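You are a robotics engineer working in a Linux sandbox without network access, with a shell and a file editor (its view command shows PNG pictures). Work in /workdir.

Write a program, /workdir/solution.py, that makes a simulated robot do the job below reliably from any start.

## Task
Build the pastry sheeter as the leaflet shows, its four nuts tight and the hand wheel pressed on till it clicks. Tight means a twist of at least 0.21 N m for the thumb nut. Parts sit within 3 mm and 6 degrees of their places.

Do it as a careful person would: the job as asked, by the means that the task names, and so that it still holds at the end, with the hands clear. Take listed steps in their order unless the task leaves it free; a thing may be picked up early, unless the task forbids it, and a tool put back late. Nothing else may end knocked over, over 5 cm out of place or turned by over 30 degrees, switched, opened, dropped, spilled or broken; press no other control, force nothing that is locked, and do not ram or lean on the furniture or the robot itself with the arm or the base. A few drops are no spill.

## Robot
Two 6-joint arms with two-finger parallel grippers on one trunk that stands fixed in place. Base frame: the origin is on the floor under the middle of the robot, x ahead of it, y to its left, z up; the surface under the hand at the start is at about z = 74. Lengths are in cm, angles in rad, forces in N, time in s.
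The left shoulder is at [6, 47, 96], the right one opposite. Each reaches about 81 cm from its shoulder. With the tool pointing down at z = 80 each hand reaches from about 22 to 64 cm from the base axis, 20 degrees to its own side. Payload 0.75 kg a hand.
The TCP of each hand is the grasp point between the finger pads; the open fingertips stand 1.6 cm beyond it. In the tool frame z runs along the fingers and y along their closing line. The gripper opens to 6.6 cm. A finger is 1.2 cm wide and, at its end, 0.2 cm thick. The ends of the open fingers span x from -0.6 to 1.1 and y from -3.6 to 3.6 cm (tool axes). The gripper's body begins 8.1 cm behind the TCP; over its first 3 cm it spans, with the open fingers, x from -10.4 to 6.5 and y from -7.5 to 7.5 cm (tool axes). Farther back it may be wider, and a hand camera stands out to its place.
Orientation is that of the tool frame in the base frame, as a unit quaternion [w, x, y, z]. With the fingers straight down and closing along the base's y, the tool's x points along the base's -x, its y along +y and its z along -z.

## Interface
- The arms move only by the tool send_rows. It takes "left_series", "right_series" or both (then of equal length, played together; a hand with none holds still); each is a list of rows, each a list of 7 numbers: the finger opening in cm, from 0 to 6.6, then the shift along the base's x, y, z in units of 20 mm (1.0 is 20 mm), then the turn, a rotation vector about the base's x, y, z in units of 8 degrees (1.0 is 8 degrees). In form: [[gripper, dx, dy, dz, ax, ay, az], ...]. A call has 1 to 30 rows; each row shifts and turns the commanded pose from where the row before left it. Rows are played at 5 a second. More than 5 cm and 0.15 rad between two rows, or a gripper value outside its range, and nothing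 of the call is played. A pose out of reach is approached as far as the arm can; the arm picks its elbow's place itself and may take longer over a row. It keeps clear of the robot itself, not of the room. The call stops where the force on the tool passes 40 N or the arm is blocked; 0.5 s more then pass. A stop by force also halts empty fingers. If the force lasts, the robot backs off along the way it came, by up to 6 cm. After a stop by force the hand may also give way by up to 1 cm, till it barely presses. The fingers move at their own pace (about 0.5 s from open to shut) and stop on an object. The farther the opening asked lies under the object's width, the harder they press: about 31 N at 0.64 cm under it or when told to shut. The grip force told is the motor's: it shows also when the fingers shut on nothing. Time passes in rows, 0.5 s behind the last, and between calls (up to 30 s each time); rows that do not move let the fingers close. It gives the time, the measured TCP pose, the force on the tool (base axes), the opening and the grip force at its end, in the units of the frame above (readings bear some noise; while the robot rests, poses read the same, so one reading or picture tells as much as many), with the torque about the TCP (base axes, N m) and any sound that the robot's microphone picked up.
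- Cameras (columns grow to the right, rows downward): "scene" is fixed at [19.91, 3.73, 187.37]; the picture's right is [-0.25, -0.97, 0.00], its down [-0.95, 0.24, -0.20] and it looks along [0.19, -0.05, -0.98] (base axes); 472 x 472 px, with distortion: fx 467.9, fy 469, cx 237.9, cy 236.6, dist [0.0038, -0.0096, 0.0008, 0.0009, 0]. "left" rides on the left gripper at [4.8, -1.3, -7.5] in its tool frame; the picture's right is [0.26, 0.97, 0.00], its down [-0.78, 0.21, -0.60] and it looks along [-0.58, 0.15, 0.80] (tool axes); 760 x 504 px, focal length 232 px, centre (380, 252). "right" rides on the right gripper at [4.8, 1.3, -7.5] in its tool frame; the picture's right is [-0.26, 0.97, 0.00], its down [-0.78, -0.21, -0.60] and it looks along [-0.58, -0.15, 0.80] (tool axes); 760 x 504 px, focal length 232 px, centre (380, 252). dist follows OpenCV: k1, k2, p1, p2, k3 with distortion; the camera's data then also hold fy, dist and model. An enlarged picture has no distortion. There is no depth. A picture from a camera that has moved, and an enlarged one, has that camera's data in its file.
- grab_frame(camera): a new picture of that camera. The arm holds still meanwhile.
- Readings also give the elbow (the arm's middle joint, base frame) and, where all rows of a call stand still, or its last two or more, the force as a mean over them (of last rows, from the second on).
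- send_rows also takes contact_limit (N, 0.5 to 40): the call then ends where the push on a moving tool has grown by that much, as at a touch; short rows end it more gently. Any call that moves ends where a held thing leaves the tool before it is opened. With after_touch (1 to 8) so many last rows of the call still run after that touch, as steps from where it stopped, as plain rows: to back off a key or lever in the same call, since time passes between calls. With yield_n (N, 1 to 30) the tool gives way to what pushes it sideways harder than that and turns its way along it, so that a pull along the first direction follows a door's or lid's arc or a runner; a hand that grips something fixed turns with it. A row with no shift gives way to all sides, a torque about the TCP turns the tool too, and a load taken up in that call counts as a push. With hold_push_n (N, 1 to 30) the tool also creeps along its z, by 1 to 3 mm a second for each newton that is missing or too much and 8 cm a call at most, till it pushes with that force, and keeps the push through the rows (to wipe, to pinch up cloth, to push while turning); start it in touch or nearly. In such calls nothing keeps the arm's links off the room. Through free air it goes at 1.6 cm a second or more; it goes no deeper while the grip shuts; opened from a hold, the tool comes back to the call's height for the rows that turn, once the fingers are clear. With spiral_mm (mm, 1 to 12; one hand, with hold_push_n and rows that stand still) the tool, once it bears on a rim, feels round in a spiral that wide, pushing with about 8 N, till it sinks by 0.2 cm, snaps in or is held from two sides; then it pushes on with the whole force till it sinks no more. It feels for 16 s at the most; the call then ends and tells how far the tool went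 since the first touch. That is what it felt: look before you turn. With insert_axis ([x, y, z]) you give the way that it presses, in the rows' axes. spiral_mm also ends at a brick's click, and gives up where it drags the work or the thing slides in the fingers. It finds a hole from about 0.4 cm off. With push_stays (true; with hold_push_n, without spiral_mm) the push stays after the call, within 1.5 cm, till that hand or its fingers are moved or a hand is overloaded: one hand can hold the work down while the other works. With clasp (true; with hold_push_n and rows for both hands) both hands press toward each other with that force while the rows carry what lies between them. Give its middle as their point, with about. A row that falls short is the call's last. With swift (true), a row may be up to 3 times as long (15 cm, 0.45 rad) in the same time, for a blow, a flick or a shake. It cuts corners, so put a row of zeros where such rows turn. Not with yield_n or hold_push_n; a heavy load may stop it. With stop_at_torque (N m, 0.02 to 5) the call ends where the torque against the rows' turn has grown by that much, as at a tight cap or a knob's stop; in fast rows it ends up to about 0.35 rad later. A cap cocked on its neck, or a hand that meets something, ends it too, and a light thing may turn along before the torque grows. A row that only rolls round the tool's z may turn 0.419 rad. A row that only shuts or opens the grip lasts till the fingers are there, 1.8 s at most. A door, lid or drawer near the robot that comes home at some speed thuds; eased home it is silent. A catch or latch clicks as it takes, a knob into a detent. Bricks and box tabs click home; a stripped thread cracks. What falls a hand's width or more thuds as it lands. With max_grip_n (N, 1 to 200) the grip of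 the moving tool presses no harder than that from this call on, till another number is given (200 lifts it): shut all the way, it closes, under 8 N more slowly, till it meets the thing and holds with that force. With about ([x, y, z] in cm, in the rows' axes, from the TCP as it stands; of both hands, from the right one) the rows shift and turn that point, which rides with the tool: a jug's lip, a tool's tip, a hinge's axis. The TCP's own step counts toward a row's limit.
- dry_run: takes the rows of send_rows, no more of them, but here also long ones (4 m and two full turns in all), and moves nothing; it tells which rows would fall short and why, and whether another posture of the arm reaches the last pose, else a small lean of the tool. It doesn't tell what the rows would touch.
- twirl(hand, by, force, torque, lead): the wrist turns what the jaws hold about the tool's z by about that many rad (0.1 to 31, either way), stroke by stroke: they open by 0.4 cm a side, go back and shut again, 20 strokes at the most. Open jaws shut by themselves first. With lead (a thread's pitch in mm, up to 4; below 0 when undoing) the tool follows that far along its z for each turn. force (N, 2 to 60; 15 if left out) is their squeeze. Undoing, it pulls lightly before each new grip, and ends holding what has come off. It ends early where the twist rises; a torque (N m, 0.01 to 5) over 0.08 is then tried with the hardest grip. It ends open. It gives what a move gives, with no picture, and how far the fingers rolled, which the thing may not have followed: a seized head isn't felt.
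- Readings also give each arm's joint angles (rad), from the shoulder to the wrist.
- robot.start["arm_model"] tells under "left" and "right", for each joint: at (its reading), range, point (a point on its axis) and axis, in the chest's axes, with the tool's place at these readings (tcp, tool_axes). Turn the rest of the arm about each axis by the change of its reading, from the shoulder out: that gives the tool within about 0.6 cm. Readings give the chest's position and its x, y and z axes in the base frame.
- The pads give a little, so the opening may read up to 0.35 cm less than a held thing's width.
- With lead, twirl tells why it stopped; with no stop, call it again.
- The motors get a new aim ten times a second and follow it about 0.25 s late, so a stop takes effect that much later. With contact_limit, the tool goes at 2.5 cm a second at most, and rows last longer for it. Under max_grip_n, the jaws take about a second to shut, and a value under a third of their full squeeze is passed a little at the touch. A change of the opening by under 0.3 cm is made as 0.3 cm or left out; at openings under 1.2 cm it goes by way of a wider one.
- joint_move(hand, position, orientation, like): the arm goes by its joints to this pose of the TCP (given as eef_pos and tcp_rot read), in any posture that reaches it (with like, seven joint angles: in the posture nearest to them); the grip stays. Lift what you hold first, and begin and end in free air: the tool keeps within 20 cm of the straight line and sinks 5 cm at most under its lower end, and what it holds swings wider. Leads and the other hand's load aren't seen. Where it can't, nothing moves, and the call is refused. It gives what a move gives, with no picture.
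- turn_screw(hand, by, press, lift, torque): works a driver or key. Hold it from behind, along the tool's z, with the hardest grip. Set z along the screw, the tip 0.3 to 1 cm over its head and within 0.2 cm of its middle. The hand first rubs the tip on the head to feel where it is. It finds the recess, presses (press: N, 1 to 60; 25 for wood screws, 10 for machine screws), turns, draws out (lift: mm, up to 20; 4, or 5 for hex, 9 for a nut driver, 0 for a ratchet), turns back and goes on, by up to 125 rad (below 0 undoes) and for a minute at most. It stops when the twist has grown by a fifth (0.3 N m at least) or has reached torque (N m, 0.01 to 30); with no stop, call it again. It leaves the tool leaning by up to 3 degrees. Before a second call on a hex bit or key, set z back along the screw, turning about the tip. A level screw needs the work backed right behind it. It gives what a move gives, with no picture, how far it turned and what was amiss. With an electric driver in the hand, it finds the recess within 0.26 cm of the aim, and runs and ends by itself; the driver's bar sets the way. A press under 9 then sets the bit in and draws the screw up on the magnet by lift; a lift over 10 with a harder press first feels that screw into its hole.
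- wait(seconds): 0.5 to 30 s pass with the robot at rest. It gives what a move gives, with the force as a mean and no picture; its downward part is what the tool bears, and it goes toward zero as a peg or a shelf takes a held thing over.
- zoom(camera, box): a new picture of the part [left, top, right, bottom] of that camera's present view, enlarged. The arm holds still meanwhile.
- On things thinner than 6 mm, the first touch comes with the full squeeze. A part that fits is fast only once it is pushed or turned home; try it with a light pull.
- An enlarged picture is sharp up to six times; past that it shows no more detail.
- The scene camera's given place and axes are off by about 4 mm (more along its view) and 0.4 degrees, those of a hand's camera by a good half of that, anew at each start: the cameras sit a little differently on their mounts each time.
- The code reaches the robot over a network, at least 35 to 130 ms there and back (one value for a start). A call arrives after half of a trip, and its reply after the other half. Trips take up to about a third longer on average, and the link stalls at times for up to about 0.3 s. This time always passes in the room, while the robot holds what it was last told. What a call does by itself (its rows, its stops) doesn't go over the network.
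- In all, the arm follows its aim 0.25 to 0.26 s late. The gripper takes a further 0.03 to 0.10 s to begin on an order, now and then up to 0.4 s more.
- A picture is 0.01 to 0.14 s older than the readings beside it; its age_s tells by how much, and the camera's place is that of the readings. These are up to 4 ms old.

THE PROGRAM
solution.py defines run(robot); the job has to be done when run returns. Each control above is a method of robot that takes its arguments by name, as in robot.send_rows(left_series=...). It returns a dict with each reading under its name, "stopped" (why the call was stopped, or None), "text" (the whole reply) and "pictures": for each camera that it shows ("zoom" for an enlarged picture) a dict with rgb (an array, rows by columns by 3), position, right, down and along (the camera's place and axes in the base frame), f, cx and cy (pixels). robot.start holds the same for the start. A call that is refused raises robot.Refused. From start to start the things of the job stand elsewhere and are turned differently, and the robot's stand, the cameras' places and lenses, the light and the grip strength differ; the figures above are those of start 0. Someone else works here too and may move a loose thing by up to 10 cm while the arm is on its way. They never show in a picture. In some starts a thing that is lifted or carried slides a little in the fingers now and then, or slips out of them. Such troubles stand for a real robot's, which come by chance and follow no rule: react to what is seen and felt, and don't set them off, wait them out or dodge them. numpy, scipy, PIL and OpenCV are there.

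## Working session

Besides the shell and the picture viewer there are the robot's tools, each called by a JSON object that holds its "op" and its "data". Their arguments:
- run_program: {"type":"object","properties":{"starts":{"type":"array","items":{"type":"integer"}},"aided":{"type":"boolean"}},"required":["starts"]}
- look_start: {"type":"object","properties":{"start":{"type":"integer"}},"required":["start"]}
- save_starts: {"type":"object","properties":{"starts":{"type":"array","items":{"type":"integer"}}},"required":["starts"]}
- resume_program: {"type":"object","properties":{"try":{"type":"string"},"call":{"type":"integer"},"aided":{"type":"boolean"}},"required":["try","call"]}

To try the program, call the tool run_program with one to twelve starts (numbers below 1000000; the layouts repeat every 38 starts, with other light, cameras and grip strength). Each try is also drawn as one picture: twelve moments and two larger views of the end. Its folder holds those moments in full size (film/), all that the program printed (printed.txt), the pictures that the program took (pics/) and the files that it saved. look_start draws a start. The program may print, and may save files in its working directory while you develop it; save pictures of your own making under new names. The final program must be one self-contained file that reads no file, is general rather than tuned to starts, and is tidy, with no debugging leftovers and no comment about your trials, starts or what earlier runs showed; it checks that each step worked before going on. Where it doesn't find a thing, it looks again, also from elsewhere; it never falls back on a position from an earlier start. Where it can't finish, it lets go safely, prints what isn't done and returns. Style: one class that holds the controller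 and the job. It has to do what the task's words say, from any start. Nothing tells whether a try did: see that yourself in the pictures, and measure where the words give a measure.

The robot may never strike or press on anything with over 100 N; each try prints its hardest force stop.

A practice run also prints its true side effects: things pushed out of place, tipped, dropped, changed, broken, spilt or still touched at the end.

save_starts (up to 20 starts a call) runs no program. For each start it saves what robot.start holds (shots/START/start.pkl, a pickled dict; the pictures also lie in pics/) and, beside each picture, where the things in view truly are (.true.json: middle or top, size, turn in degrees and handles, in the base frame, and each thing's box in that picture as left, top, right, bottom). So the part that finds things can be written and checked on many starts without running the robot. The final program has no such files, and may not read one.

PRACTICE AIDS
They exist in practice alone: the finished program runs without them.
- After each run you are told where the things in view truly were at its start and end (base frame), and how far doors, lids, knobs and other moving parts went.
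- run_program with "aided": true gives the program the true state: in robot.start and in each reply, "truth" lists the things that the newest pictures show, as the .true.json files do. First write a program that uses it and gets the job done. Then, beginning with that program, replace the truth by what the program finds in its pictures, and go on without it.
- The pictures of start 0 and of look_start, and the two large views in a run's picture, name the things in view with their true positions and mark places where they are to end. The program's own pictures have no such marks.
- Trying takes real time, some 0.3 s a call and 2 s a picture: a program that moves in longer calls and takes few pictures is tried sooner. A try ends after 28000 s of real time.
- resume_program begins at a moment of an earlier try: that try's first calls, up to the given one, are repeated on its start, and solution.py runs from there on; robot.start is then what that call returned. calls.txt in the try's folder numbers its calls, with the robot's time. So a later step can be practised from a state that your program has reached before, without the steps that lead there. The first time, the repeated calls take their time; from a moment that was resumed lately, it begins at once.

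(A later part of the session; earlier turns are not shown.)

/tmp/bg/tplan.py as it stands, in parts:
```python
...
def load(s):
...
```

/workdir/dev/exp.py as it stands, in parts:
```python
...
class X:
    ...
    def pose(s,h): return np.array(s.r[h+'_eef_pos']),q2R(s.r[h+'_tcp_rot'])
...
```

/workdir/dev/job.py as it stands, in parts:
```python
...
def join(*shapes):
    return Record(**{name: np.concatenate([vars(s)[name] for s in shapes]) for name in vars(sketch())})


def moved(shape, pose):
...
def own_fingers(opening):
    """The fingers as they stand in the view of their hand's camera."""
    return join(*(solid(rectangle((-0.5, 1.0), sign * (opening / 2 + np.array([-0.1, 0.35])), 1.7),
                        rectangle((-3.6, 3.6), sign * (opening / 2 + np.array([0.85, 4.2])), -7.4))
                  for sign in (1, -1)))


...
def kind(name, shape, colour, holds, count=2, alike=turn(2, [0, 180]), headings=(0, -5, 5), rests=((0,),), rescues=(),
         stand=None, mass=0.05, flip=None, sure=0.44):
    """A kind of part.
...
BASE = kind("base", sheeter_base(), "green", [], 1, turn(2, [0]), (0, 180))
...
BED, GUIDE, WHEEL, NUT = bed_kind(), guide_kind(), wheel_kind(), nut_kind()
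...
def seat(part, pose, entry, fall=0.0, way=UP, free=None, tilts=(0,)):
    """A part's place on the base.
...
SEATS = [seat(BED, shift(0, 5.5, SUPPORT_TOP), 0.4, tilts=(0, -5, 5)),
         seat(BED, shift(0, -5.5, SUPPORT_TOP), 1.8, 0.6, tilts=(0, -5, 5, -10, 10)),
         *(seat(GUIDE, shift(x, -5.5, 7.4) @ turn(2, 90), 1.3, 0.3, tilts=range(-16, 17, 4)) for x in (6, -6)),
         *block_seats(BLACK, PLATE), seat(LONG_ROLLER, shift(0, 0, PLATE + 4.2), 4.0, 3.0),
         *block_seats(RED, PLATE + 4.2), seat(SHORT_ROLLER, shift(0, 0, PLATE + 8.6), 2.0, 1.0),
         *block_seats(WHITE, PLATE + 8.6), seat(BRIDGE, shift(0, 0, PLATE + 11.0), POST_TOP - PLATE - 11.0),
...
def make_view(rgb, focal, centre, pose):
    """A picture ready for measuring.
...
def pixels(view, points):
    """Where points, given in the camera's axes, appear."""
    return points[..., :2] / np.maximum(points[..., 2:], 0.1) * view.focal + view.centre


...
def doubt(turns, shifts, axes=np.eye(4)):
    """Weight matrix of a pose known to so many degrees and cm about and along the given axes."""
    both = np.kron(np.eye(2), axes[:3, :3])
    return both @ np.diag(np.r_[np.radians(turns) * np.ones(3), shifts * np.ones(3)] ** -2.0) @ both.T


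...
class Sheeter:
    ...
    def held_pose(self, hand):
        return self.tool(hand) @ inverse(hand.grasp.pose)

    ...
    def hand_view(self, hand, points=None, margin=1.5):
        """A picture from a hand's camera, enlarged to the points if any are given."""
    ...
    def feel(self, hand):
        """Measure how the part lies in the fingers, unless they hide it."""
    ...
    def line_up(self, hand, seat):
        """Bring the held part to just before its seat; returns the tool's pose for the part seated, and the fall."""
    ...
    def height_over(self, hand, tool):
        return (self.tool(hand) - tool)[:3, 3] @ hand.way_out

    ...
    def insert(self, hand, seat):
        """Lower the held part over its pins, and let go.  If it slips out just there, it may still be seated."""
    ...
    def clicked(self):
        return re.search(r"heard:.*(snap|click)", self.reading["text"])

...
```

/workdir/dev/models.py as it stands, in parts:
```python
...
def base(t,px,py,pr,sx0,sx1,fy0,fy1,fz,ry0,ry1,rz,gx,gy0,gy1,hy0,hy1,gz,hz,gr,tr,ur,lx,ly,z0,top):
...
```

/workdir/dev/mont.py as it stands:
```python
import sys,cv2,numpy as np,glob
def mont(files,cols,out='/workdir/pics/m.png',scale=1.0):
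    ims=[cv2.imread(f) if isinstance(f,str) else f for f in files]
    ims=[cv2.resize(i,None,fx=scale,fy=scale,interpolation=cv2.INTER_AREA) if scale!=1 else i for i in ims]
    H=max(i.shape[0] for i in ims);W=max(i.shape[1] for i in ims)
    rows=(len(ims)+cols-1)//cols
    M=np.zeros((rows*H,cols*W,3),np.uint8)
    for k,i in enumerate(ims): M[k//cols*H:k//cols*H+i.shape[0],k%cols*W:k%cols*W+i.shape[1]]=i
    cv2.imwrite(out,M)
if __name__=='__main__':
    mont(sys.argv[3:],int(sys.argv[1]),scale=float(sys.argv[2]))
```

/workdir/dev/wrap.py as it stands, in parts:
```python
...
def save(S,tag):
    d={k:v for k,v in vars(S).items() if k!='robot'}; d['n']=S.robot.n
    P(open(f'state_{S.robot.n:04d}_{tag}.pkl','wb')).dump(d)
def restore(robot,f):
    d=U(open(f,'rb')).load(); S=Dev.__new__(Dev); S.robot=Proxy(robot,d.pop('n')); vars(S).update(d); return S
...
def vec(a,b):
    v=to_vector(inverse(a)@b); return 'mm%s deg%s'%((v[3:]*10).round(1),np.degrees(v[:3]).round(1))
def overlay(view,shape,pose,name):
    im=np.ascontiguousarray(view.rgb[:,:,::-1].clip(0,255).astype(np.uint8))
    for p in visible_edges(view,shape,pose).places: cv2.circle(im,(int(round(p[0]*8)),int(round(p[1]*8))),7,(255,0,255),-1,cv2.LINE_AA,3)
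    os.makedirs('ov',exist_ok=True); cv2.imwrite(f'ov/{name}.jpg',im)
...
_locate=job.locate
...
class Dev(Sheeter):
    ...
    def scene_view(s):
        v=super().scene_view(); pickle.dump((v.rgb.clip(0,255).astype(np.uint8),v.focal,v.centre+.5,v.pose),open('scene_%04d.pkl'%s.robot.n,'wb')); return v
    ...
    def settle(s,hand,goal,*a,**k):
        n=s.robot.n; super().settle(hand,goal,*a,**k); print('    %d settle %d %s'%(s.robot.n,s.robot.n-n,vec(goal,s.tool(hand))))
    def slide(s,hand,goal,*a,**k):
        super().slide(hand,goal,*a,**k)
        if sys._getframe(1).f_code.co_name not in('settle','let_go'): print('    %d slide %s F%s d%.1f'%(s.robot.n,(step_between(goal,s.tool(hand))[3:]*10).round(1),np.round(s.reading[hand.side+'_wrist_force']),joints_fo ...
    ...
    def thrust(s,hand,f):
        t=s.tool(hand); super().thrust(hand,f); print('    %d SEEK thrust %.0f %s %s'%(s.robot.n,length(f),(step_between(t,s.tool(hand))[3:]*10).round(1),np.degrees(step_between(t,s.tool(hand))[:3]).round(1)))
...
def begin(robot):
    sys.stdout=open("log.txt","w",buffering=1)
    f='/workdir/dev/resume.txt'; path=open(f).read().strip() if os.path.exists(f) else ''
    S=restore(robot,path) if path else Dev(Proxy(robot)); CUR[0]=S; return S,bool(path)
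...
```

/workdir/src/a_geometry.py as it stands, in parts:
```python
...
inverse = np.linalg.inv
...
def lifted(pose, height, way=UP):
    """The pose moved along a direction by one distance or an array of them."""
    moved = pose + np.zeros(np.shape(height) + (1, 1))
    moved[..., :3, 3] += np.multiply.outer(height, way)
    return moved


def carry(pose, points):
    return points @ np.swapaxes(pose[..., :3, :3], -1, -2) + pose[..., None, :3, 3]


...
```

```bash
cd /workdir && sed -n 10,40p src/a_geometry.py; grep -n '^def ' src/a_geometry.py | tr '\n' ' ' | cut -c1-1800; echo; awk '/^def gripper/,/^def [a-f,h-z]/' src/a_geometry.py; awk '/def sight_base/,/def calibrate/' src/f_looking.py | head -30;  awk '/def hand_view/,/def look_from_above/' src/f_looking.py | head -60
```

```text
from functools import lru_cache
from itertools import islice, product
from types import SimpleNamespace as Record

import cv2
import numpy as np
from scipy.optimize import least_squares
from scipy.spatial import ConvexHull
from scipy.spatial.transform import Rotation

TABLE, NEAR_EDGE, FAR_EDGE = 74.0, 22.0, 61.0
WORK_AREA = ((17.0, 79.0), (-66.0, 54.0))
UP = np.array([0.0, 0.0, 1.0])
inverse = np.linalg.inv
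length = np.linalg.norm


def changed(record, **fields):
    return Record(**{**vars(record), **fields})


# ---------------------------------------------------------------- poses

def frame(rotation=np.eye(3), position=(0, 0, 0)):
    pose = np.eye(4)
    pose[:3, :3], pose[:3, 3] = rotation, position
    return pose


def shift(x, y, z):
    return frame(position=(x, y, z))
27:def changed(record, **fields): 33:def frame(rotation=np.eye(3), position=(0, 0, 0)): 39:def shift(x, y, z): 43:def spin(axis, angle): 52:def turn(axis, degrees): 56:def lifted(pose, height, way=UP): 63:def carry(pose, points): 67:def to_vector(pose): 71:def to_pose(vector): 75:def apart(a, b): 81:def pointing_down(direction): 87:def upright(pose, height): 107:def arm_frames(side, joints): 115:def tool_at(side, joints): 119:def joints_for(side, tool, limit=FULL_STRETCH + 0.4): 132:def moments(joints, load): 142:def joint_play(joints, load): 152:def sketch(**fields): 159:def join(*shapes): 163:def moved(shape, pose): 173:def line(a, b, radius=0.0, weight=1.0): 182:def ring(centre, axis, radius, arc=(0, 360), weight=1.0): 189:def solid(first, second): 201:def rectangle(xs, ys, z): 205:def slab(xs, ys, zs): 209:def box(xs, ys, zs): 215:def rod(centre, axis, radius, span, rims=(None, None), weight=1.0): 224:def drilled(size, holes, radius): 230:def bearing_block(height, grooves): 241:def roller(stub): 248:def gripper(opening): 261:def own_fingers(opening): 268:def whole_arm(side, joints): 275:def filled(shape): 280:def depth_outside(points, planes): 287:def off_the_robot(points): 293:def clearance(shape, poses, world, care=3.0, floor=TABLE): 

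def gripper(opening):
    half = opening / 2
    pieces = [slab((-2.8, 2.5), (-7.6, 7.6), (-10.3, -7.4)), slab((4.0, 6.4), (-2.4, 2.4), (-9.2, -6.9)),
              slab((-7.5, 2.0), (-2.0, 2.0), (-14.0, -11.0)), slab((-3.5, 3.5), (-3.5, 3.5), (-23.0, -14.0)),
              solid(*(np.array([(-10.5, y, -9.4), (-6.0, y, -11.0), (-7.5, y, -14.0), (-11.4, y, -12.3)])
                      for y in (-2.3, 2.3)))]
    for sign in (1, -1):
        root = sign * (half + 0.35), sign * (half + 2.75)
        tip = rectangle((-0.4, 0.9), (sign * half, sign * (half + 0.22)), 1.6)
        pieces += [solid(tip, rectangle((-2.4, 2.6), root, -4.0)), slab((-2.8, 2.8), root, (-7.4, -4.0))]
    return join(*pieces)


def own_fingers(opening):
    def sight_base(self, hand, span, prior):
        """Fit the base in a hand's picture; what the picture says of the camera's place comes with it."""
        view = self.aimed_at(self.hand_view(hand, carry(self.base, BASE.shape.corners), span + 1))
        found = locate(view, BASE.shape, poses_round(self.base, (0, -4, 4) if span > 2 else (0,)), span, prior)
        found = fit(view, BASE.shape, found.pose, prior, (4, 3), self.base)
        found.view, found.seen_as = view, inverse(view.pose) @ found.pose
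        return found

    def adjust(self):
        """Find the joint offsets, the cameras' skew and the base's place that explain all sightings best."""
        floor = inverse(doubt(0.06, 0.03))
        sightings = [(k, hand, found, np.linalg.cholesky(inverse(inverse(found.weight) + floor)).T)
                     for k, hand in enumerate(self.hands) for found in hand.sightings]

        def unpack(x):
            return x[:24].reshape(2, 12) * ARM_ERRORS, nudged(self.base, np.r_[0, 0, x[24] / 10, x[25:], 0])

        def misfit(x):
            arms, base = unpack(x)
            errors = [root @ step_between(base, tool_at(hand.side, found.view.joints + arms[k, :6]) @ hand.mount
                                          @ to_pose(arms[k, 6:]) @ found.seen_as) for k, hand, found, root in sightings]
            return np.r_[np.ravel(errors), x[:24], x[24:] / 3]

        solution = least_squares(misfit, np.zeros(27), loss="soft_l1", f_scale=2.0)
        arms, self.base = unpack(solution.x)
        for hand, arm in zip(self.hands, arms):
            hand.offsets, hand.skew = arm[:6], to_pose(arm[6:])
        return np.sqrt((solution.fun[:-27].reshape(-1, 6) ** 2).mean(1))

    def calibrate(self):
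    def hand_view(self, hand, points=None, margin=1.5):
        """A picture from a hand's camera, enlarged to the points if any are given."""
        lens = self.lenses[hand.side]
        centre, half = lens.centre, lens.size[1]
        if points is not None:
            local = carry(inverse(self.tool(hand) @ hand.mount @ hand.skew), points)
            pad = margin * lens.focal / np.maximum(local[:, 2:], 3)
            low, high = (np.clip(pixels(lens, local) + sign * pad, 0, lens.size) for sign in (-1, 1))
            centre = (low.min(0) + high.max(0)) / 2
            half = max(90, *((high.max(0) - low.min(0)) / 2 * lens.size[1] / lens.size))
        picture = self.zoom(hand.side, centre, half)
        joints = joints_for(hand.side, camera_pose(picture) @ inverse(hand.mount), 60.5)[0]
        tool = tool_at(hand.side, joints + hand.offsets)
        view = make_view(picture["rgb"], picture["f"], (picture["cx"], picture["cy"]),
                         tool @ hand.mount @ hand.skew)
        view.hand, view.joints, view.tool = hand, joints, tool
        return view

    def aimed_at(self, view, part=None):
        """The view with everything but the given part, or the base, standing in the way."""
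        things = [(other.kind.shape, other.pose) for other in self.parts if not (other is part or self.holder(other))]
        if part is not None and self.base is not None:
            things.append((BASE.shape, self.base))
        for hand in self.hands * bool(view.hand):
            fingers = (own_fingers if hand is view.hand else gripper)(round(self.width(hand), 1))
            things.append((fingers, self.tool(hand)))
            if hand.part and hand.part is not part:
                things.append((hand.part.kind.shape, self.held_pose(hand)))
        view.blockers = join(*(moved(shape, inverse(view.pose) @ pose) for shape, pose in things))
        return view

    def close_view(self, hand, part, margin=1.5):
        return self.aimed_at(self.hand_view(hand, carry(part.pose, part.kind.shape.corners), margin), part)

    def spot(self, view):
        """Add the parts that the view shows and that are not known yet."""
        table, _ = counter_top(view)
        for sought in KINDS[1:]:
            alike = (LONG_ROLLER, SHORT_ROLLER) if sought is SHORT_ROLLER else (sought,)
            wanted = [k for k in alike for _ in range(k.count - sum(part.kind is k for part in self.parts))]
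            if not wanted or sought is LONG_ROLLER:
                continue
            free = ~np.any([self.scenery] + [footprint(*thing) for thing in self.standing(stands=False)], 0)
            self.aimed_at(view, sought)
            stray, places = any(k.name in self.lost for k in wanted), []
            fits = [(upright(found.pose @ inverse(stance), TABLE) @ stance,
                     found.score - sum(self.distrust(k, found.pose) for k in alike))
                    for stance in sought.stances[:None if stray else 1]
                    for found in find(view, sought, shift(0, 0, TABLE) @ stance, len(wanted) + 2, table, free)]
            for pose, score in sorted(fits, key=lambda both: -both[1]):
                if len(places) < len(wanted) and all(length(pose[:2, 3] - other[:2, 3]) > 2 for other, _ in places):
                    places.append((pose, score))
            if wanted[0] is LONG_ROLLER and places:
                places = [(max(pose @ turn(2, [0, 180]), key=lambda end: stub_evidence(view, end)), score)
                          for pose, score in places]
                stubs = [stub_evidence(view, pose) for pose, score in places if score > places[0][1] - 0.12] + [1.0]
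                wanted = wanted if stubs[0] > stubs[1] else wanted[::-1]
            for k, (pose, score) in zip(wanted, places):
                self.note(k, pose, score, stray)
```

```bash
cd /workdir && sed -n 95,150p src/a_geometry.py; cat > dev/x_crank.py <<'EOF'
import os; os.environ['OMP_NUM_THREADS']=os.environ['OPENBLAS_NUM_THREADS']='1'
import sys; sys.path.insert(0,'/workdir/dev')
from wrap import *
def truth(s):
    r=s.robot.grab_frame(camera=[h for h in s.hands if h.part][0].side if any(h.part for h in s.hands) else 'scene')
    print('  TRUTH',[{k:v for k,v in t.items() if k not in('box',)} for t in r.get('truth',[]) if 'wheel' in str(t) or 'long-axle' in str(t)] if isinstance(r.get('truth'),list) else str(r.get('truth'))[:1500])
def run(robot):
    s,_=begin(robot); hand=[h for h in s.hands if h.part][0]; seat=SEATS[17]
    try:
        tool,_=s.line_up(hand,seat); way=hand.way_out; seated=tool@inverse(hand.grasp.pose)
        def show():
            s.feel(hand); print('  wheel in base',(inverse(s.base)@hand.part.pose)[:3,3],(inverse(s.base)@hand.part.pose)[:3,2],'world',hand.part.pose[:3,3]); truth(s)
        print('base',s.base[:3,3]); print('tool\n',inverse(s.base)@tool,'\nwheel\n',inverse(s.base)@seated); show()
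        for h in (1.7,1.2,0.7,0.3,0.0):
            s.slide(hand,lifted(tool,h,way),0.6); print('h',h,s.height_over(hand,tool)); show()
        for f in (20,28,35):
            s.thrust(hand,-f*way); c=s.clicked(); print(f,c,s.height_over(hand,tool),s.reading[hand.side+'_wrist_force']); show()
            if c: break
    except Exception: traceback.print_exc(file=sys.stdout)
EOF
cp dev/x_crank.py solution.py; echo /workdir/runs/052_start29/state_0693_press.pkl > dev/resume.txt; sed -n 692,695p runs/052_start29/calls.txt | cut -c1-150
```

```text
JOINT_SIGNS = {"left": np.array([-1, 1, 1, -1, 1, -1]), "right": np.ones(6)}
UPPER_ARM, FOREARM, HAND_LENGTH = (5.955, 0.0, 30.0), 30.0, 19.98
JOINT_LIMITS = np.array([[-2.0, -1.2, 0.5, -2.6, 0.3, -2.95], [2.0, 1.2, 2.9, 2.6, 2.1, 2.95]])
JOINT_LEVERS = np.array([50.0, 50.0, 35.0, 20.0, 20.0, 8.0])
ARM_ERRORS = np.r_[np.radians([1.5, 1.5, 1.5, 4, 4, 4, 0.3, 0.3, 0.3]), 0.25, 0.25, 0.25]  # joints, camera mount
STIFFNESS = np.array([155, 196, 196, 90, 90, 30])  # N m per rad
FULL_STRETCH, SAFE_MOMENT, FULL_MOMENT = 59.2, 32.3, 36.5
FINGERS_DOWN = turn(1, 180)
PAD = np.array([0.25, 0.0, 0.9])
WIDEST = 6.6


def arm_frames(side, joints):
    """Poses of the elbow, the wrist and the tool."""
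    q = np.moveaxis(joints, -1, 0)
    elbow = shift(*SHOULDER[side]) @ spin(2, q[0]) @ spin(1, q[1]) @ shift(*UPPER_ARM)
    wrist = elbow @ spin(1, q[2]) @ shift(0, 0, FOREARM) @ spin(2, q[3]) @ spin(1, q[4])
    return elbow, wrist, wrist @ spin(2, q[5]) @ shift(0, 0, HAND_LENGTH)


def tool_at(side, joints):
    return arm_frames(side, joints)[2]


def joints_for(side, tool, limit=FULL_STRETCH + 0.4):
    """Joint angles for tool poses, and the stretch from shoulder to wrist that they ask for."""
    x, y, z = np.moveaxis(tool[..., :3, 3] - HAND_LENGTH * tool[..., :3, 2] - SHOULDER[side], -1, 0)
    upper, crook = length(UPPER_ARM), np.arctan2(UPPER_ARM[0], UPPER_ARM[2])
    waist, stretch = np.arctan2(y, x), np.sqrt(x * x + y * y + z * z)
    bend = np.arccos((np.clip(stretch, 5, limit) ** 2 - upper ** 2 - FOREARM ** 2) / (2 * upper * FOREARM))
    pitch = np.arctan2(np.hypot(x, y), z) - np.arctan2(FOREARM * np.sin(bend), upper + FOREARM * np.cos(bend))
    rest = spin(1, -pitch - bend) @ spin(2, -waist) @ tool
    joints = (waist, pitch - crook, bend + crook, np.arctan2(rest[..., 1, 2], rest[..., 0, 2]),
              np.arccos(np.clip(rest[..., 2, 2], -1, 1)), np.arctan2(rest[..., 2, 1], -rest[..., 2, 0]))
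    return np.stack(joints, -1), stretch


def moments(joints, load):
    """How hard the arm's weight and a load bear on the shoulder and the elbow, as their sag in mrad."""
    q = np.moveaxis(joints, -1, 0)
    elbow = UPPER_ARM[0] * np.cos(q[1]) + UPPER_ARM[2] * np.sin(q[1])
    forearm = FOREARM * np.sin(q[1] + q[2])
    hand = HAND_LENGTH * (np.sin(q[1] + q[2]) * np.cos(q[4]) + np.cos(q[1] + q[2]) * np.sin(q[4]) * np.cos(q[3]))
    return (0.30 * elbow + 0.25 * (elbow + forearm) + (0.09 + 0.5 * load) * (elbow + forearm + hand),
            0.14 * forearm + (0.05 + 0.5 * load) * (forearm + hand))


def joint_play(joints, load):
    """Middle and half width of the band in which a joint's command may lie without moving it."""
    on_shoulder, on_elbow = moments(joints, load)
    middle = np.array([0, -on_shoulder, -on_elbow, 0, 0, 0])
    half = np.array([2.8, 8 + 0.5 * abs(on_shoulder), 4.5 + 0.6 * abs(on_elbow), 3.5, 4.5, 2.5])
    return middle / 1000, half / 1000


# ---------------------------------------------------------------- shapes
692 1016.1 s send_rows
693 1016.1 s zoom
694 1019.1 s send_rows
695 1023.7 s send_rows
```

{"op": "resume_program", "data": {"try": "052_start29", "call": 693, "aided": true}}

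```text
start 29: the program ran to its end; ended at 1062 s after 38 calls; force stops 3, the hardest at 40 N; side effects: sh wheel is still touched; picture: runs/053_start29/film.png
truly, at the start (base frame, cm): sheeter base middle [43.2, 6.0, 81.1], turned -1.0 degrees; black bearing block middle [30.6, -7.4, 76.1], turned 109.0 degrees; black bearing block middle [27.1, -15.5, 76.1], turned -110.0 degrees; red bearing block middle [29.3, -22.8, 76.2], turned -102.0 degrees; red bearing block middle [26.5, -31.2, 76.2], turned -78.0 degrees; white bearing block middle [51.9, -31.6, 75.2], turned -31.0 degrees; white bearing block middle [25.6, -38.5, 75.2], turned -90.0 degrees; long-axle roller middle [24.8, 29.6, 77.0], turned -177.0 degrees; short-axle roller middle [32.3, 31.4, 77.0], turned -177.0 degrees; steel dough bed middle [45.8, 29.6, 75.4], turned -96.0 degrees; yellow dough guide middle [56.8, -11.8, 74.9], turned 78.0 degrees; steel dough bed middle [54.8, 28.7, 75.4], turned -96.0 degrees; yellow dough guide middle [59.7, -30.7, 74.9], turned 112.0 degrees; bridge plate middle [39.9, -23.5, 75.5], turned -92.0 degrees; thumb nut middle [28.5, 11.9, 74.7], turned -11.0 degrees; thumb nut middle [26.9, -1.5, 74.7], turned 45.0 degrees
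truly, at the end (base frame, cm): sheeter base middle [43.2, 6.0, 81.1], turned -1.0 degrees; black bearing block middle [52.0, 5.9, 77.5], turned -1.0 degrees; black bearing block middle [34.3, 6.1, 77.5], turned 179.0 degrees; red bearing block middle [52.0, 5.9, 81.8], turned -1.0 degrees; red bearing block middle [34.3, 6.1, 81.8], turned 179.0 degrees; white bearing block middle [52.0, 5.9, 85.2], turned -179.0 degrees; white bearing block middle [34.4, 6.2, 85.2], turned 179.0 degrees; long-axle roller middle [44.4, 6.0, 79.6], turned -90.0 degrees; short-axle roller middle [43.3, 6.0, 84.0], turned -91.0 degrees; steel dough bed middle [43.3, 11.5, 81.2], turned -1.0 degrees; yellow dough guide middle [49.2, 0.3, 82.4], turned 179.0 degrees; steel dough bed middle [43.2, 0.5, 81.2], turned -1.0 degrees; yellow dough guide middle [37.1, 0.5, 82.4], turned 180.0 degrees; bridge plate middle [43.2, 6.1, 87.9], turned -1.0 degrees; thumb nut middle [52.0, 3.1, 88.5], turned 27.0 degrees; thumb nut middle [34.4, 8.9, 88.5], turned 158.0 degrees
```

```bash
cd /workdir; d=$(ls -d runs/* | tail -1); echo $d; cut -c1-420 $d/log.txt
```

```text
runs/053_start29
    702 sight_base base sc 0.00 n 0 mm[0. 0. 0.] deg[ 0.  0. -0.]
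    703 feel hand whee sc 0.70 n 54 mm[-0.3  0.   0.6] deg[-0.3  1.4  0.2]
    704 slide [1.1 1.2 3.1] F[ 22.  -9. -11.] d54.6
    705 settle 1 mm[-0.7  0.7  0.2] deg[-0.1  0.   0. ]
base [43.57  6.02 74.  ]
tool
 [[ 0.96  0.    0.27 14.47]
 [ 0.23 -0.58 -0.79  3.53]
 [ 0.16  0.82 -0.55  6.21]
 [ 0.    0.    0.    1.  ]] 
wheel
 [[-0.   -0.    1.   10.8 ]
 [ 1.   -0.09  0.   -0.  ]
 [ 0.09  1.    0.    5.5 ]
 [ 0.    0.    0.    1.  ]]
    706 feel hand whee sc 0.70 n 54 mm[0.3 0.1 0.4] deg[-0.2  0.3  0. ]
  wheel in base [13.03 -0.04  5.56] [1. 0. 0.] world [56.6   5.73 79.56]
  TRUTH [{'name': 'long-axle roller', 'centre': [44.8, 5.9, 79.6], 'size': [4.0, 4.0, 22.6], 'yaw': -91.0, 'tilt': 90, 'foot_top_z': [77.2, 81.9]}]
    708 slide [1.3 1.1 0.4] F[ 23.  -7. -10.] d53.6
h 1.7 1.826104409035856
    709 feel hand whee sc 0.69 n 54 mm[0.3 0.  0.2] deg[-0.2  0.2  0.1]
  wheel in base [12.68  0.11  5.54] [1.   0.01 0.01] world [56.25  5.89 79.54]
  TRUTH [{'name': 'long-axle roller', 'centre': [44.7, 6.0, 79.6], 'size': [4.0, 4.0, 22.6], 'yaw': -91.0, 'tilt': 90, 'foot_top_z': [77.2, 81.9]}]
    711 slide [2.9 2.3 1.2] F[ 24.  -9. -11.] d53.1
h 1.2 1.4848914206483617
    712 feel hand whee sc 0.70 n 53 mm[-0.3 -0.3  0.5] deg[-0.2  0.3  0.1]
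  wheel in base [12.39  0.17  5.62] [1.   0.02 0.01] world [55.96  5.95 79.62]
  TRUTH [{'name': 'long-axle roller', 'centre': [44.4, 6.0, 79.6], 'size': [4.0, 4.0, 22.6], 'yaw': -90.0, 'tilt': 90, 'foot_top_z': [77.2, 81.9]}]
    714 slide [5.8 4.7 2.5] F[ 23.  -9. -11.] d52.6
h 0.7 1.267431942155691
    715 feel hand whee sc 0.70 n 55 mm[-1.6 -1.   1.2] deg[-1.2  2.3  0.2]
  wheel in base [12.31  0.22  5.66] [1.   0.07 0.03] world [55.88  6.01 79.66]
  TRUTH [{'name': 'long-axle roller', 'centre': [44.4, 6.0, 79.6], 'size': [4.0, 4.0, 22.6], 'yaw': -90.0, 'tilt': 90, 'foot_top_z': [77.2, 81.9]}]
    717 slide [7.7 6.  3.5] F[ 24.  -7. -11.] d52.3
h 0.3 1.0549596607950602
    718 feel hand whee sc 0.68 n 56 mm[-1.7 -1.2  2.6] deg[-2.1  4.1  0.2]
  wheel in base [12.35  0.2   5.66] [0.99 0.14 0.07] world [55.93  5.98 79.66]
  TRUTH [{'name': 'long-axle roller', 'centre': [44.4, 6.0, 79.6], 'size': [4.0, 4.0, 22.6], 'yaw': -91.0, 'tilt': 90, 'foot_top_z': [77.2, 81.9]}]
    720 slide [8.7 7.6 4.2] F[ 23.  -6. -11.] d52.0
h 0.0 0.8554382598413817
    721 feel hand whee sc 0.68 n 55 mm[-1.9 -1.2  1.4] deg[-1.5  2.2 -0. ]
  wheel in base [12.31  0.14  5.63] [0.98 0.18 0.09] world [55.88  5.92 79.63]
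  TRUTH [{'name': 'long-axle roller', 'centre': [44.4, 5.9, 79.6], 'size': [4.0, 4.0, 22.6], 'yaw': -91.0, 'tilt': 90, 'foot_top_z': [77.2, 81.9]}]
    723 SEEK thrust 20 [-5.4 -2.6 -2.3] [-0.   0.6 -0.7]
20 None 0.32456821483432446 [-11.3, 3.8, 0.4]
    724 feel hand whee sc 0.66 n 54 mm[-2.4 -1.5  3.1] deg[-2.8  4.3 -0.5]
  wheel in base [12.03 -0.28  5.32] [0.96 0.23 0.13] world [55.59  5.51 79.32]
  TRUTH [{'name': 'long-axle roller', 'centre': [44.4, 6.0, 79.6], 'size': [4.0, 4.0, 22.6], 'yaw': -91.0, 'tilt': 90, 'foot_top_z': [77.2, 81.9]}]
   STOP 726 send_rows stopped in row 10 (left hand): the force on the tool passed its limit at 40 N (the readings are from
    726 SEEK thrust 28 [-1.6  0.2 -0.8] [-0.5  0.9  0.2]
28 None 0.16437168751494102 [-1.4, -0.3, -1.5]
    727 feel hand whee sc 0.68 n 52 mm[-0.  -0.1  1.2] deg[-0.2  0.2 -0.3]
  wheel in base [11.95 -0.3   5.35] [0.97 0.24 0.11] world [55.51  5.49 79.35]
  TRUTH [{'name': 'long-axle roller', 'centre': [44.4, 6.0, 79.6], 'size': [4.0, 4.0, 22.6], 'yaw': -91.0, 'tilt': 90, 'foot_top_z': [77.2, 81.9]}]
   STOP 729 send_rows stopped in row 8 (left hand): the force on the tool passed its limit at 40 N (the readings are from 
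    729 SEEK thrust 35 [-1.4  0.8  0.9] [-0.2  0.3 -0.3]
35 None 0.024798519376230642 [-0.5, 0.3, 0.1]
    730 feel hand whee sc 0.68 n 54 mm[-0.8 -0.9  1.8] deg[-1.2  1.  -0.1]
  wheel in base [11.95 -0.25  5.42] [0.96 0.25 0.12] world [55.51  5.54 79.42]
  TRUTH [{'name': 'long-axle roller', 'centre': [44.4, 6.0, 79.6], 'size': [4.0, 4.0, 22.6], 'yaw': -90.0, 'tilt': 90, 'foot_top_z': [77.2, 81.9]}]
```

```bash
cd /workdir && cat > dev/x_crank2.py <<'EOF'
import os; os.environ['OMP_NUM_THREADS']=os.environ['OPENBLAS_NUM_THREADS']='1'
import sys; sys.path.insert(0,'/workdir/dev')
from wrap import *
def run(robot):
    s,_=begin(robot); hand=[h for h in s.hands if h.part][0]; seat=SEATS[17]
    try:
        tool,_=s.line_up(hand,seat); way=hand.way_out; B=s.base[:3,:3]
        v=s.hand_view(hand,carry(s.held_pose(hand),WHEEL.shape.corners),2); pickle.dump((v.rgb,v.focal,v.centre+.5,v.pose),open('own.pkl','wb'))
        s.scene_view(); save(s,'lined')
        pts=sorted([(1.3*(i+j/2),1.3*j*.866) for i in range(-4,5) for j in range(-4,5)],key=lambda p:round(np.hypot(*p),2)*100+np.arctan2(*p))[:37]
        for y,z in pts:
            t=lifted(tool,0.1,B@(0,y,z))
            s.settle(hand,lifted(t,2.1,way),0.06,way); a=(inverse(s.base)@s.held_pose(hand))[:3,3]-(10.8,0,5.5)
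            s.slide(hand,lifted(t,1.15,way),0.6); b=(inverse(s.base)@s.held_pose(hand))[:3,3]-(10.8,0,5.5)
            print('PROBE %.1f %.1f'%(y,z),(a*10).round(1),(b*10).round(1))
            s.slide(hand,lifted(t,2.1,way),0.6)
        s.feel(hand)
    except Exception: traceback.print_exc(file=sys.stdout)
EOF
cp dev/x_crank2.py solution.py; sed -n 56,62p src/a_geometry.py
```

```text
def lifted(pose, height, way=UP):
    """The pose moved along a direction by one distance or an array of them."""
    moved = pose + np.zeros(np.shape(height) + (1, 1))
    moved[..., :3, 3] += np.multiply.outer(height, way)
    return moved
```

{"op": "resume_program", "data": {"try": "052_start29", "call": 693, "aided": true}}

```text
start 29: the program ran to its end; ended at 1259 s after 200 calls; force stops 0; side effects: sh wheel is still touched; picture: runs/054_start29/film.png
truly, at the start (base frame, cm): sheeter base middle [43.2, 6.0, 81.1], turned -1.0 degrees; black bearing block middle [30.6, -7.4, 76.1], turned 109.0 degrees; black bearing block middle [27.1, -15.5, 76.1], turned -110.0 degrees; red bearing block middle [29.3, -22.8, 76.2], turned -102.0 degrees; red bearing block middle [26.5, -31.2, 76.2], turned -78.0 degrees; white bearing block middle [51.9, -31.6, 75.2], turned -31.0 degrees; white bearing block middle [25.6, -38.5, 75.2], turned -90.0 degrees; long-axle roller middle [24.8, 29.6, 77.0], turned -177.0 degrees; short-axle roller middle [32.3, 31.4, 77.0], turned -177.0 degrees; steel dough bed middle [45.8, 29.6, 75.4], turned -96.0 degrees; yellow dough guide middle [56.8, -11.8, 74.9], turned 78.0 degrees; steel dough bed middle [54.8, 28.7, 75.4], turned -96.0 degrees; yellow dough guide middle [59.7, -30.7, 74.9], turned 112.0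 degrees; bridge plate middle [39.9, -23.5, 75.5], turned -92.0 degrees; thumb nut middle [28.5, 11.9, 74.7], turned -11.0 degrees; thumb nut middle [26.9, -1.5, 74.7], turned 45.0 degrees
truly, at the end (base frame, cm): sheeter base middle [43.2, 6.0, 81.1], turned -1.0 degrees; black bearing block middle [52.0, 5.9, 77.5], turned -1.0 degrees; black bearing block middle [34.3, 6.1, 77.5], turned 179.0 degrees; red bearing block middle [52.0, 5.9, 81.8], turned -1.0 degrees; red bearing block middle [34.3, 6.1, 81.8], turned 179.0 degrees; white bearing block middle [52.0, 5.9, 85.2], turned -179.0 degrees; white bearing block middle [34.4, 6.2, 85.2], turned 179.0 degrees; long-axle roller middle [44.4, 6.0, 79.6], turned -91.0 degrees; short-axle roller middle [43.3, 6.0, 84.0], turned -91.0 degrees; steel dough bed middle [43.3, 11.5, 81.2], turned -1.0 degrees; yellow dough guide middle [49.2, 0.3, 82.4], turned 179.0 degrees; steel dough bed middle [43.2, 0.5, 81.2], turned -1.0 degrees; yellow dough guide middle [37.1, 0.5, 82.4], turned 180.0 degrees; bridge plate middle [43.3, 6.1, 87.9], turned -1.0 degrees; thumb nut middle [52.0, 3.1, 88.5], turned 27.0 degrees; thumb nut middle [34.4, 8.9, 88.5], turned 158.0 degrees
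```

```bash
cd /workdir; d=$(ls -d runs/* | tail -1); echo $d; grep -v -E 'settle|slide' $d/log.txt | cut -c1-200
```

```text
runs/054_start29
    702 sight_base base sc 0.00 n 0 mm[0. 0. 0.] deg[ 0.  0. -0.]
    703 feel hand whee sc 0.56 n 77 mm[-0.7  0.9  1.2] deg[-0.3  1.3  0.2]
PROBE 0.0 0.0 [21.3 -0.3  0.4] [15.6  2.6  1.2]
PROBE -0.7 -1.1 [20.  -0.2 -0.2] [15.1  1.1 -0.1]
PROBE -1.3 0.0 [22.5 -1.   0.1] [13.8 -0.8  0.7]
PROBE -0.7 1.1 [20.  -0.9  1.8] [13.3 -0.2  1.4]
PROBE 0.7 1.1 [21.7  0.7  1.9] [14.2  1.9  1.8]
PROBE 1.3 0.0 [20.9  1.2  0.3] [13.9  2.6  0.6]
PROBE 0.7 -1.1 [21.2  1.2 -1.5] [13.9  2.1  0. ]
PROBE -2.0 -1.1 [21.2 -1.6 -0.8] [13.9 -1.4  0.3]
PROBE -2.0 1.1 [20.6 -1.6  0.6] [12.7 -0.9  1.2]
PROBE 0.0 2.3 [21.3  0.1  2.8] [13.7  0.9  3.2]
PROBE 2.0 1.1 [20.8  1.6 -0.6] [13.7  3.8  1.2]
PROBE 2.0 -1.1 [20.6  1.6 -1.6] [13.7  3.3 -0.3]
PROBE 0.0 -2.3 [20.3 -0.1 -2.3] [13.8  1.5 -0.8]
PROBE -1.3 -2.3 [21.  -1.2 -2.6] [14.1  0.8 -2.3]
PROBE -2.6 0.0 [20.9 -2.3 -0.8] [13.5 -1.5  1.3]
PROBE -1.3 2.3 [21.4 -1.2  4.8] [12.9 -0.7  2.2]
PROBE 1.3 2.3 [21.3  1.6  2.7] [13.4  2.3  2.6]
PROBE 2.6 0.0 [20.6  3.  -1.2] [13.5  3.3  0.5]
PROBE 1.3 -2.3 [21.6  0.9 -2.4] [13.7  3.1 -1.2]
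PROBE -0.7 -3.4 [21.2 -0.3 -2.9] [14.   0.2 -2.8]
PROBE -2.6 -2.3 [21.7 -3.2 -0.6] [14.1 -1.1 -2. ]
PROBE -3.2 -1.1 [20.9 -3.3 -1.2] [14.  -1.4 -1.3]
PROBE -3.2 1.1 [20.7 -3.4  1.2] [13.7 -2.   2. ]
PROBE -2.6 2.3 [21.2 -2.3  2.8] [13.2 -1.5  2.2]
PROBE -0.7 3.4 [19.8 -0.5  2.8] [13.3 -0.   4.2]
PROBE 0.7 3.4 [20.1  1.5  2.3] [13.3  1.5  2.4]
PROBE 2.6 2.3 [22.3  2.8  2.3] [13.2  3.2  2.1]
PROBE 3.2 1.1 [21.4  3.5  1.4] [13.1  3.9  1.7]
PROBE 3.2 -1.1 [21.4  2.6 -1.3] [13.2  3.2 -0.1]
PROBE 2.6 -2.3 [22.3  2.6 -1.7] [13.3  3.3 -1.3]
PROBE 0.7 -3.4 [20.7  0.2 -3.3] [13.6  1.4 -1.7]
PROBE -2.0 -3.4 [21.7 -1.9 -3.3] [13.8 -1.  -2.2]
PROBE -3.9 0.0 [20.4 -4.1  0.3] [13.9 -1.7  0.1]
PROBE -2.0 3.4 [22.  -2.4  3.2] [13.  -1.3  3.3]
PROBE 2.0 3.4 [20.5  1.8  3.9] [12.8  2.6  3.4]
PROBE 3.9 0.0 [21.3  3.9 -0.2] [13.   4.9  0.7]
PROBE 2.0 -3.4 [21.1  2.3 -3.9] [13.6  2.1 -3. ]
    893 feel hand whee sc 0.70 n 54 mm[-2.8 -2.   2.6] deg[-2.8  4.8  0.1]
```

```bash
cd /workdir && export OMP_NUM_THREADS=1 OPENBLAS_NUM_THREADS=1; sed -n 241,246p src/a_geometry.py; awk '/^def make_view/,/^def pixels/' src/c_vision.py | head -14; awk '/^def fit\(/,/^def poses_round/' src/c_vision.py | head -75; awk '/def look_from_above/,/def find_base/' src/f_looking.py | head -16; cat /tmp/v.py; ls runs/054_start29
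```

```text
def roller(stub):
    extension = [rod((0, 0, 0), 0, 0.6, (9.8, stub), (0, None), 4)] if stub > 9.8 else []
    return join(rod((0, 0, 0), 0, 2.0, (-7.5, 7.5)), rod((0, 0, 0), 0, 0.6, (-9.8, -7.5), (None, 0), 2),
                rod((0, 0, 0), 0, 0.6, (7.5, 9.8), (0, 0 if extension else None), 2), *extension)


def make_view(rgb, focal, centre, pose):
    """A picture ready for measuring.

    Its blockers, in the camera's axes, hide whatever lies behind them; worth is what an edge counts for, by its
    direction, row and column.
    """
    image = cv2.GaussianBlur(rgb.astype(np.float32), (0, 0), 0.9)
    grain = length(image[::3, 2:] - image[::3, :-2], axis=2)
    return Record(rgb=rgb, image=image, focal=focal, centre=np.array(centre) - 0.5, pose=pose, blockers=sketch(),
                  size=np.array(rgb.shape[1::-1]), noise=max(0.25, np.median(grain[grain > 0])), fields={},
                  worth=np.broadcast_to(np.float32(1), (8, *rgb.shape[:2])), hand=None)


def pixels(view, points):
def fit(view, shape, pose, prior, reaches=(10, 5, 3), expected=None):
    """Draw a shape onto the picture's edges.  The score is the share of its edges that were found."""
    expected = pose if expected is None else expected
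    for reach in reaches:
        edges = visible_edges(view, shape, pose)
        if len(edges.points) < 15:
            return Record(pose=expected, score=0.0, seen=0, amount=0.0, weight=prior)
        offsets, strengths = edge_peaks(view, edges, reach)
        x, depth = edges.points, edges.points[:, 2:]
        pull = view.focal / depth * np.c_[edges.normals, -(edges.normals * x[:, :2]).sum(1, keepdims=True) / depth]
        pull = pull @ view.pose[:3, :3].T
        jacobian = np.c_[np.cross(carry(view.pose, x) - pose[:3, 3], pull), pull]
        back, step = step_between(pose, expected), np.zeros(6)
        for spread in np.geomspace(reach / 2, max(0.8, reach / 6), 6):
            belief = strengths * np.exp(-0.5 * ((offsets - (jacobian @ step)[:, None]) / spread) ** 2)
            total = belief.sum(1)
            weighted = jacobian.T * (0.25 * edges.weights * total / (total + 0.15) / spread ** 2)
            weight = weighted @ jacobian + prior
            step = np.linalg.solve(weight, weighted @ ((belief * offsets).sum(1) / (total + 1e-9)) + prior @ back)
        pose = nudged(pose, step)
    found = (strengths * np.exp(-0.5 * ((offsets - (jacobian @ step)[:, None]) / 1.2) ** 2)).max(1)
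    found *= view.worth[(edges.directions, *edges.places.T[::-1].astype(int))]
    return Record(pose=pose, score=np.average(found, weights=edges.weights), seen=len(found),
                  amount=edges.weights.sum(), weight=weight)


def edge_directions(image, noise):
    """Strength (0 to 1) and direction of the edge at each pixel."""
    gx, gy = cv2.Sobel(image, -1, 1, 0, scale=0.25), cv2.Sobel(image, -1, 0, 1, scale=0.25)
    doubled = (gx * gx - gy * gy).sum(2), 2 * (gx * gy).sum(2)
    strength = np.maximum(np.sqrt(np.hypot(*doubled)) - noise, 0)
    return strength / (strength + 4 * noise + 6), 0.5 * np.arctan2(doubled[1], doubled[0])


def edge_field(view, slack):
    """For each of eight directions, how strong an edge lies within slack pixels."""
    if slack not in view.fields:
        image = cv2.GaussianBlur(view.image, (0, 0), 0.5 + slack / 5) * (1 + slack / 8)
        strength, angle = edge_directions(image, view.noise)
        disc = cv2.getStructuringElement(cv2.MORPH_ELLIPSE, (2 * slack + 1,) * 2)
        layers = (cv2.dilate(view.worth[k] * strength * np.cos(angle - k * np.pi / 8) ** 8, disc) for k in range(8))
        view.fields[slack] = np.stack([cv2.GaussianBlur(layer, (0, 0), 0.3 + slack / 2) for layer in layers])
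    return view.fields[slack]


def credit(shape, seen):
    """How much a match counts when only so many of a shape's edge points are seen."""
    return np.interp(seen / len(shape.points), (0.05, 0.35), (0.4, 1))


def fits_near(view, shape, poses, span, prior, plane=np.eye(3)[:2], tries=4, pitch=0.15):
    """Fits of a shape that lies near one of the poses, shifted by up to span within the plane."""
    scale = view.focal / length(view.pose[:3, 3] - poses[0][:3, 3])
    pitch = max(pitch, 3 / scale, span / 20)
    slack = int(np.clip(round(0.6 * pitch * scale), 1, 10))
    field, ticks = edge_field(view, slack), np.arange(-int(span / pitch), int(span / pitch) + 1) * pitch
    shifts = np.stack(np.meshgrid(ticks, ticks), -1).reshape(-1, 2) @ plane
    guesses = []
    for pose in poses:
        edges = visible_edges(view, shape, pose)
        if len(edges.points) < 15:
            continue
        some = np.linspace(0, len(edges.points) - 1, min(len(edges.points), 240)).astype(int)
        places = np.rint(pixels(view, edges.points[some] + (shifts @ view.pose[:3, :3])[:, None])).astype(int)
        places = np.clip(places, 0, view.size - 1)
        scores = field[edges.directions[some], places[..., 1], places[..., 0]].mean(1).reshape(len(ticks), -1)
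        scores *= credit(shape, len(edges.points))
        tops = np.flatnonzero(scores >= cv2.dilate(scores, np.ones((3, 3))))
        guesses += [(scores.flat[k], shift(*shifts[k]) @ pose) for k in tops]
    guesses.sort(key=lambda guess: -guess[0])
    reaches = (5 * slack + 6, 3 * slack + 4, 7, 4, 3)
    return ([fit(view, shape, pose, prior, reaches) for _, pose in guesses[:tries]]
            or [Record(pose=poses[0], score=0.0, seen=0, amount=0.0, weight=prior)])


    def look_from_above(self, hand, target, distance=0.0):
        """Bring a hand's camera over a point, at about a distance; False if the arm cannot."""
        tools, distances = vantages(hand, target)
        if len(tools):
            self.make_room(hand)
            self.travel(hand, tools[np.argmin(np.abs(distances - distance) + strain(hand, tools))], 4.0)
        return len(tools) > 0

    def loose(self):
        return [part for part in self.parts if not (part.seat or self.holder(part))]

    def forget(self, part):
        self.parts = [other for other in self.parts if other is not part]

    def map_table(self, view):
        """Note where the table is bare or only hidden by a known part."""
import sys,pickle; sys.path.insert(0,'/workdir/dev')
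from wrap import *
rgb,f,c,p=pickle.load(open(sys.argv[1],'rb'))
v=make_view(rgb,f,c,p)
im=from_above(v,TABLE)[::-1,::-1]
cv2.imwrite('/workdir/pics/m.png',cv2.resize(im[...,::-1],None,fx=1.7,fy=1.7))
calls.txt
film
film.png
log.txt
moves.pkl
ov
own.pkl
pics
printed.txt
scene_0715.pkl
solution.py
state_0715_lined.pkl
```

```bash
cd /workdir && export OMP_NUM_THREADS=1 OPENBLAS_NUM_THREADS=1; cat > /tmp/o1.py <<'EOF'
import sys,pickle; sys.path.insert(0,'/workdir/dev')
from wrap import *
R=Record(start=None,Refused=None); d='/workdir/runs/054_start29/'
s=restore(R,d+'state_0715_lined.pkl'); hand=[h for h in s.hands if h.part][0]
M=join(BASE.shape,*(moved(p.kind.shape,p.seat.pose) for p in s.parts if p.seat))
os.chdir('/tmp')
v=make_view(*pickle.load(open(d+'own.pkl','rb')))
v.blockers=join(*(moved(a,inverse(v.pose)@b) for a,b in((own_fingers(1.3),s.tool(hand)),(WHEEL.shape,s.held_pose(hand)))))
overlay(v,M,s.base,'a'); f=job._locate(v,M,s.base[None],0.5,doubt(0.1,0.3)) if hasattr(job,'_locate') else __import__('wrap')._locate(v,M,s.base[None],0.5,doubt(0.1,0.3),v.pose[:3,:2].T)
print(f.score,f.seen,vec(s.base,f.pose),np.sqrt(np.diag(inverse(f.weight)))[3:]*10); overlay(v,M,f.pose,'b')
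print('cam in base',(inverse(s.base)@v.pose)[:3,3])
rgb,fo,c,p=pickle.load(open(d+'scene_0715.pkl','rb')); v=make_view(rgb,fo,c,p); px=pixels(v,carry(inverse(p),s.held_pose(hand)[None,:3,3]))[0].astype(int)
cv2.imwrite('ov/c.jpg',rgb[max(px[1]-200,0):px[1]+304,px[0]-380:px[0]+380,::-1])
EOF
python3 /tmp/o1.py; python3 dev/mont.py 3 0.85 /tmp/ov/a.jpg /tmp/ov/b.jpg /tmp/ov/c.jpg; grep -h 'sight_base' runs/052_start29/log.txt | tail -22 | cut -c1-90
```

```text
0.5426411664159803 34 mm[ 0.3 -0.2  0.3] deg[0. 0. 0.] [1.02 1.17 0.48]
cam in base [19.16 11.63  9.92]
    48 sight_base base sc 0.62 n 1152 mm[ 0.5  0.  -1.1] deg[ 0.1 -0.   0. ]
    52 sight_base base sc 0.67 n 1195 mm[0.2 0.6 1.3] deg[-0.   0.1 -0.2]
    79 sight_base base sc 0.65 n 358 mm[-0.2 -0.5 -0.3] deg[0.1 0.  0. ]
    111 sight_base base sc 0.56 n 106 mm[-0.3 -0.6 -0.1] deg[ 0.1 -0.   0.1]
    139 sight_base base sc 0.54 n 458 mm[0.3 1.4 0.4] deg[ 0.1 -0.1  0. ]
    165 sight_base base sc 0.57 n 354 mm[0.  0.2 0.2] deg[ 0.  -0.  -0.1]
    214 sight_base base sc 0.51 n 226 mm[ 0.4 -0.5  0.2] deg[0. 0. 0.]
    244 sight_base base sc 0.67 n 292 mm[-0.5  0.2 -0.2] deg[-0. -0.  0.]
    276 sight_base base sc 0.59 n 92 mm[ 2.  -0.3  0.4] deg[ 0. -0.  0.]
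    328 sight_base base sc 0.60 n 209 mm[-0.  -0.3  0.2] deg[0. 0. 0.]
    358 sight_base base sc 0.67 n 99 mm[-0.4 -0.  -0.4] deg[ 0. -0. -0.]
    391 sight_base base sc 0.46 n 67 mm[ 2.3 -0.2  0.1] deg[ 0. -0.  0.]
    441 sight_base base sc 0.69 n 140 mm[ 0.1 -0.6  0.1] deg[0. 0. 0.]
    473 sight_base base sc 0.67 n 37 mm[-0.  -0.4  0. ] deg[ 0. -0. -0.]
    524 sight_base base sc 0.00 n 0 mm[0. 0. 0.] deg[ 0.  0. -0.]
    550 sight_base base sc 0.59 n 112 mm[-0.2 -0.1  0. ] deg[0. 0. 0.]
    577 sight_base base sc 0.72 n 26 mm[0.1 0.  0.1] deg[-0.  0.  0.]
    605 sight_base base sc 0.81 n 36 mm[-0.3 -0.3  0.1] deg[ 0. -0.  0.]
    635 sight_base base sc 0.00 n 0 mm[0. 0. 0.] deg[ 0.  0. -0.]
    702 sight_base base sc 0.00 n 0 mm[0. 0. 0.] deg[ 0.  0. -0.]
    775 sight_base base sc 0.00 n 0 mm[0. 0. 0.] deg[ 0.  0. -0.]
    800 sight_base base sc 0.00 n 0 mm[0. 0. 0.] deg[ 0.  0. -0.]
```

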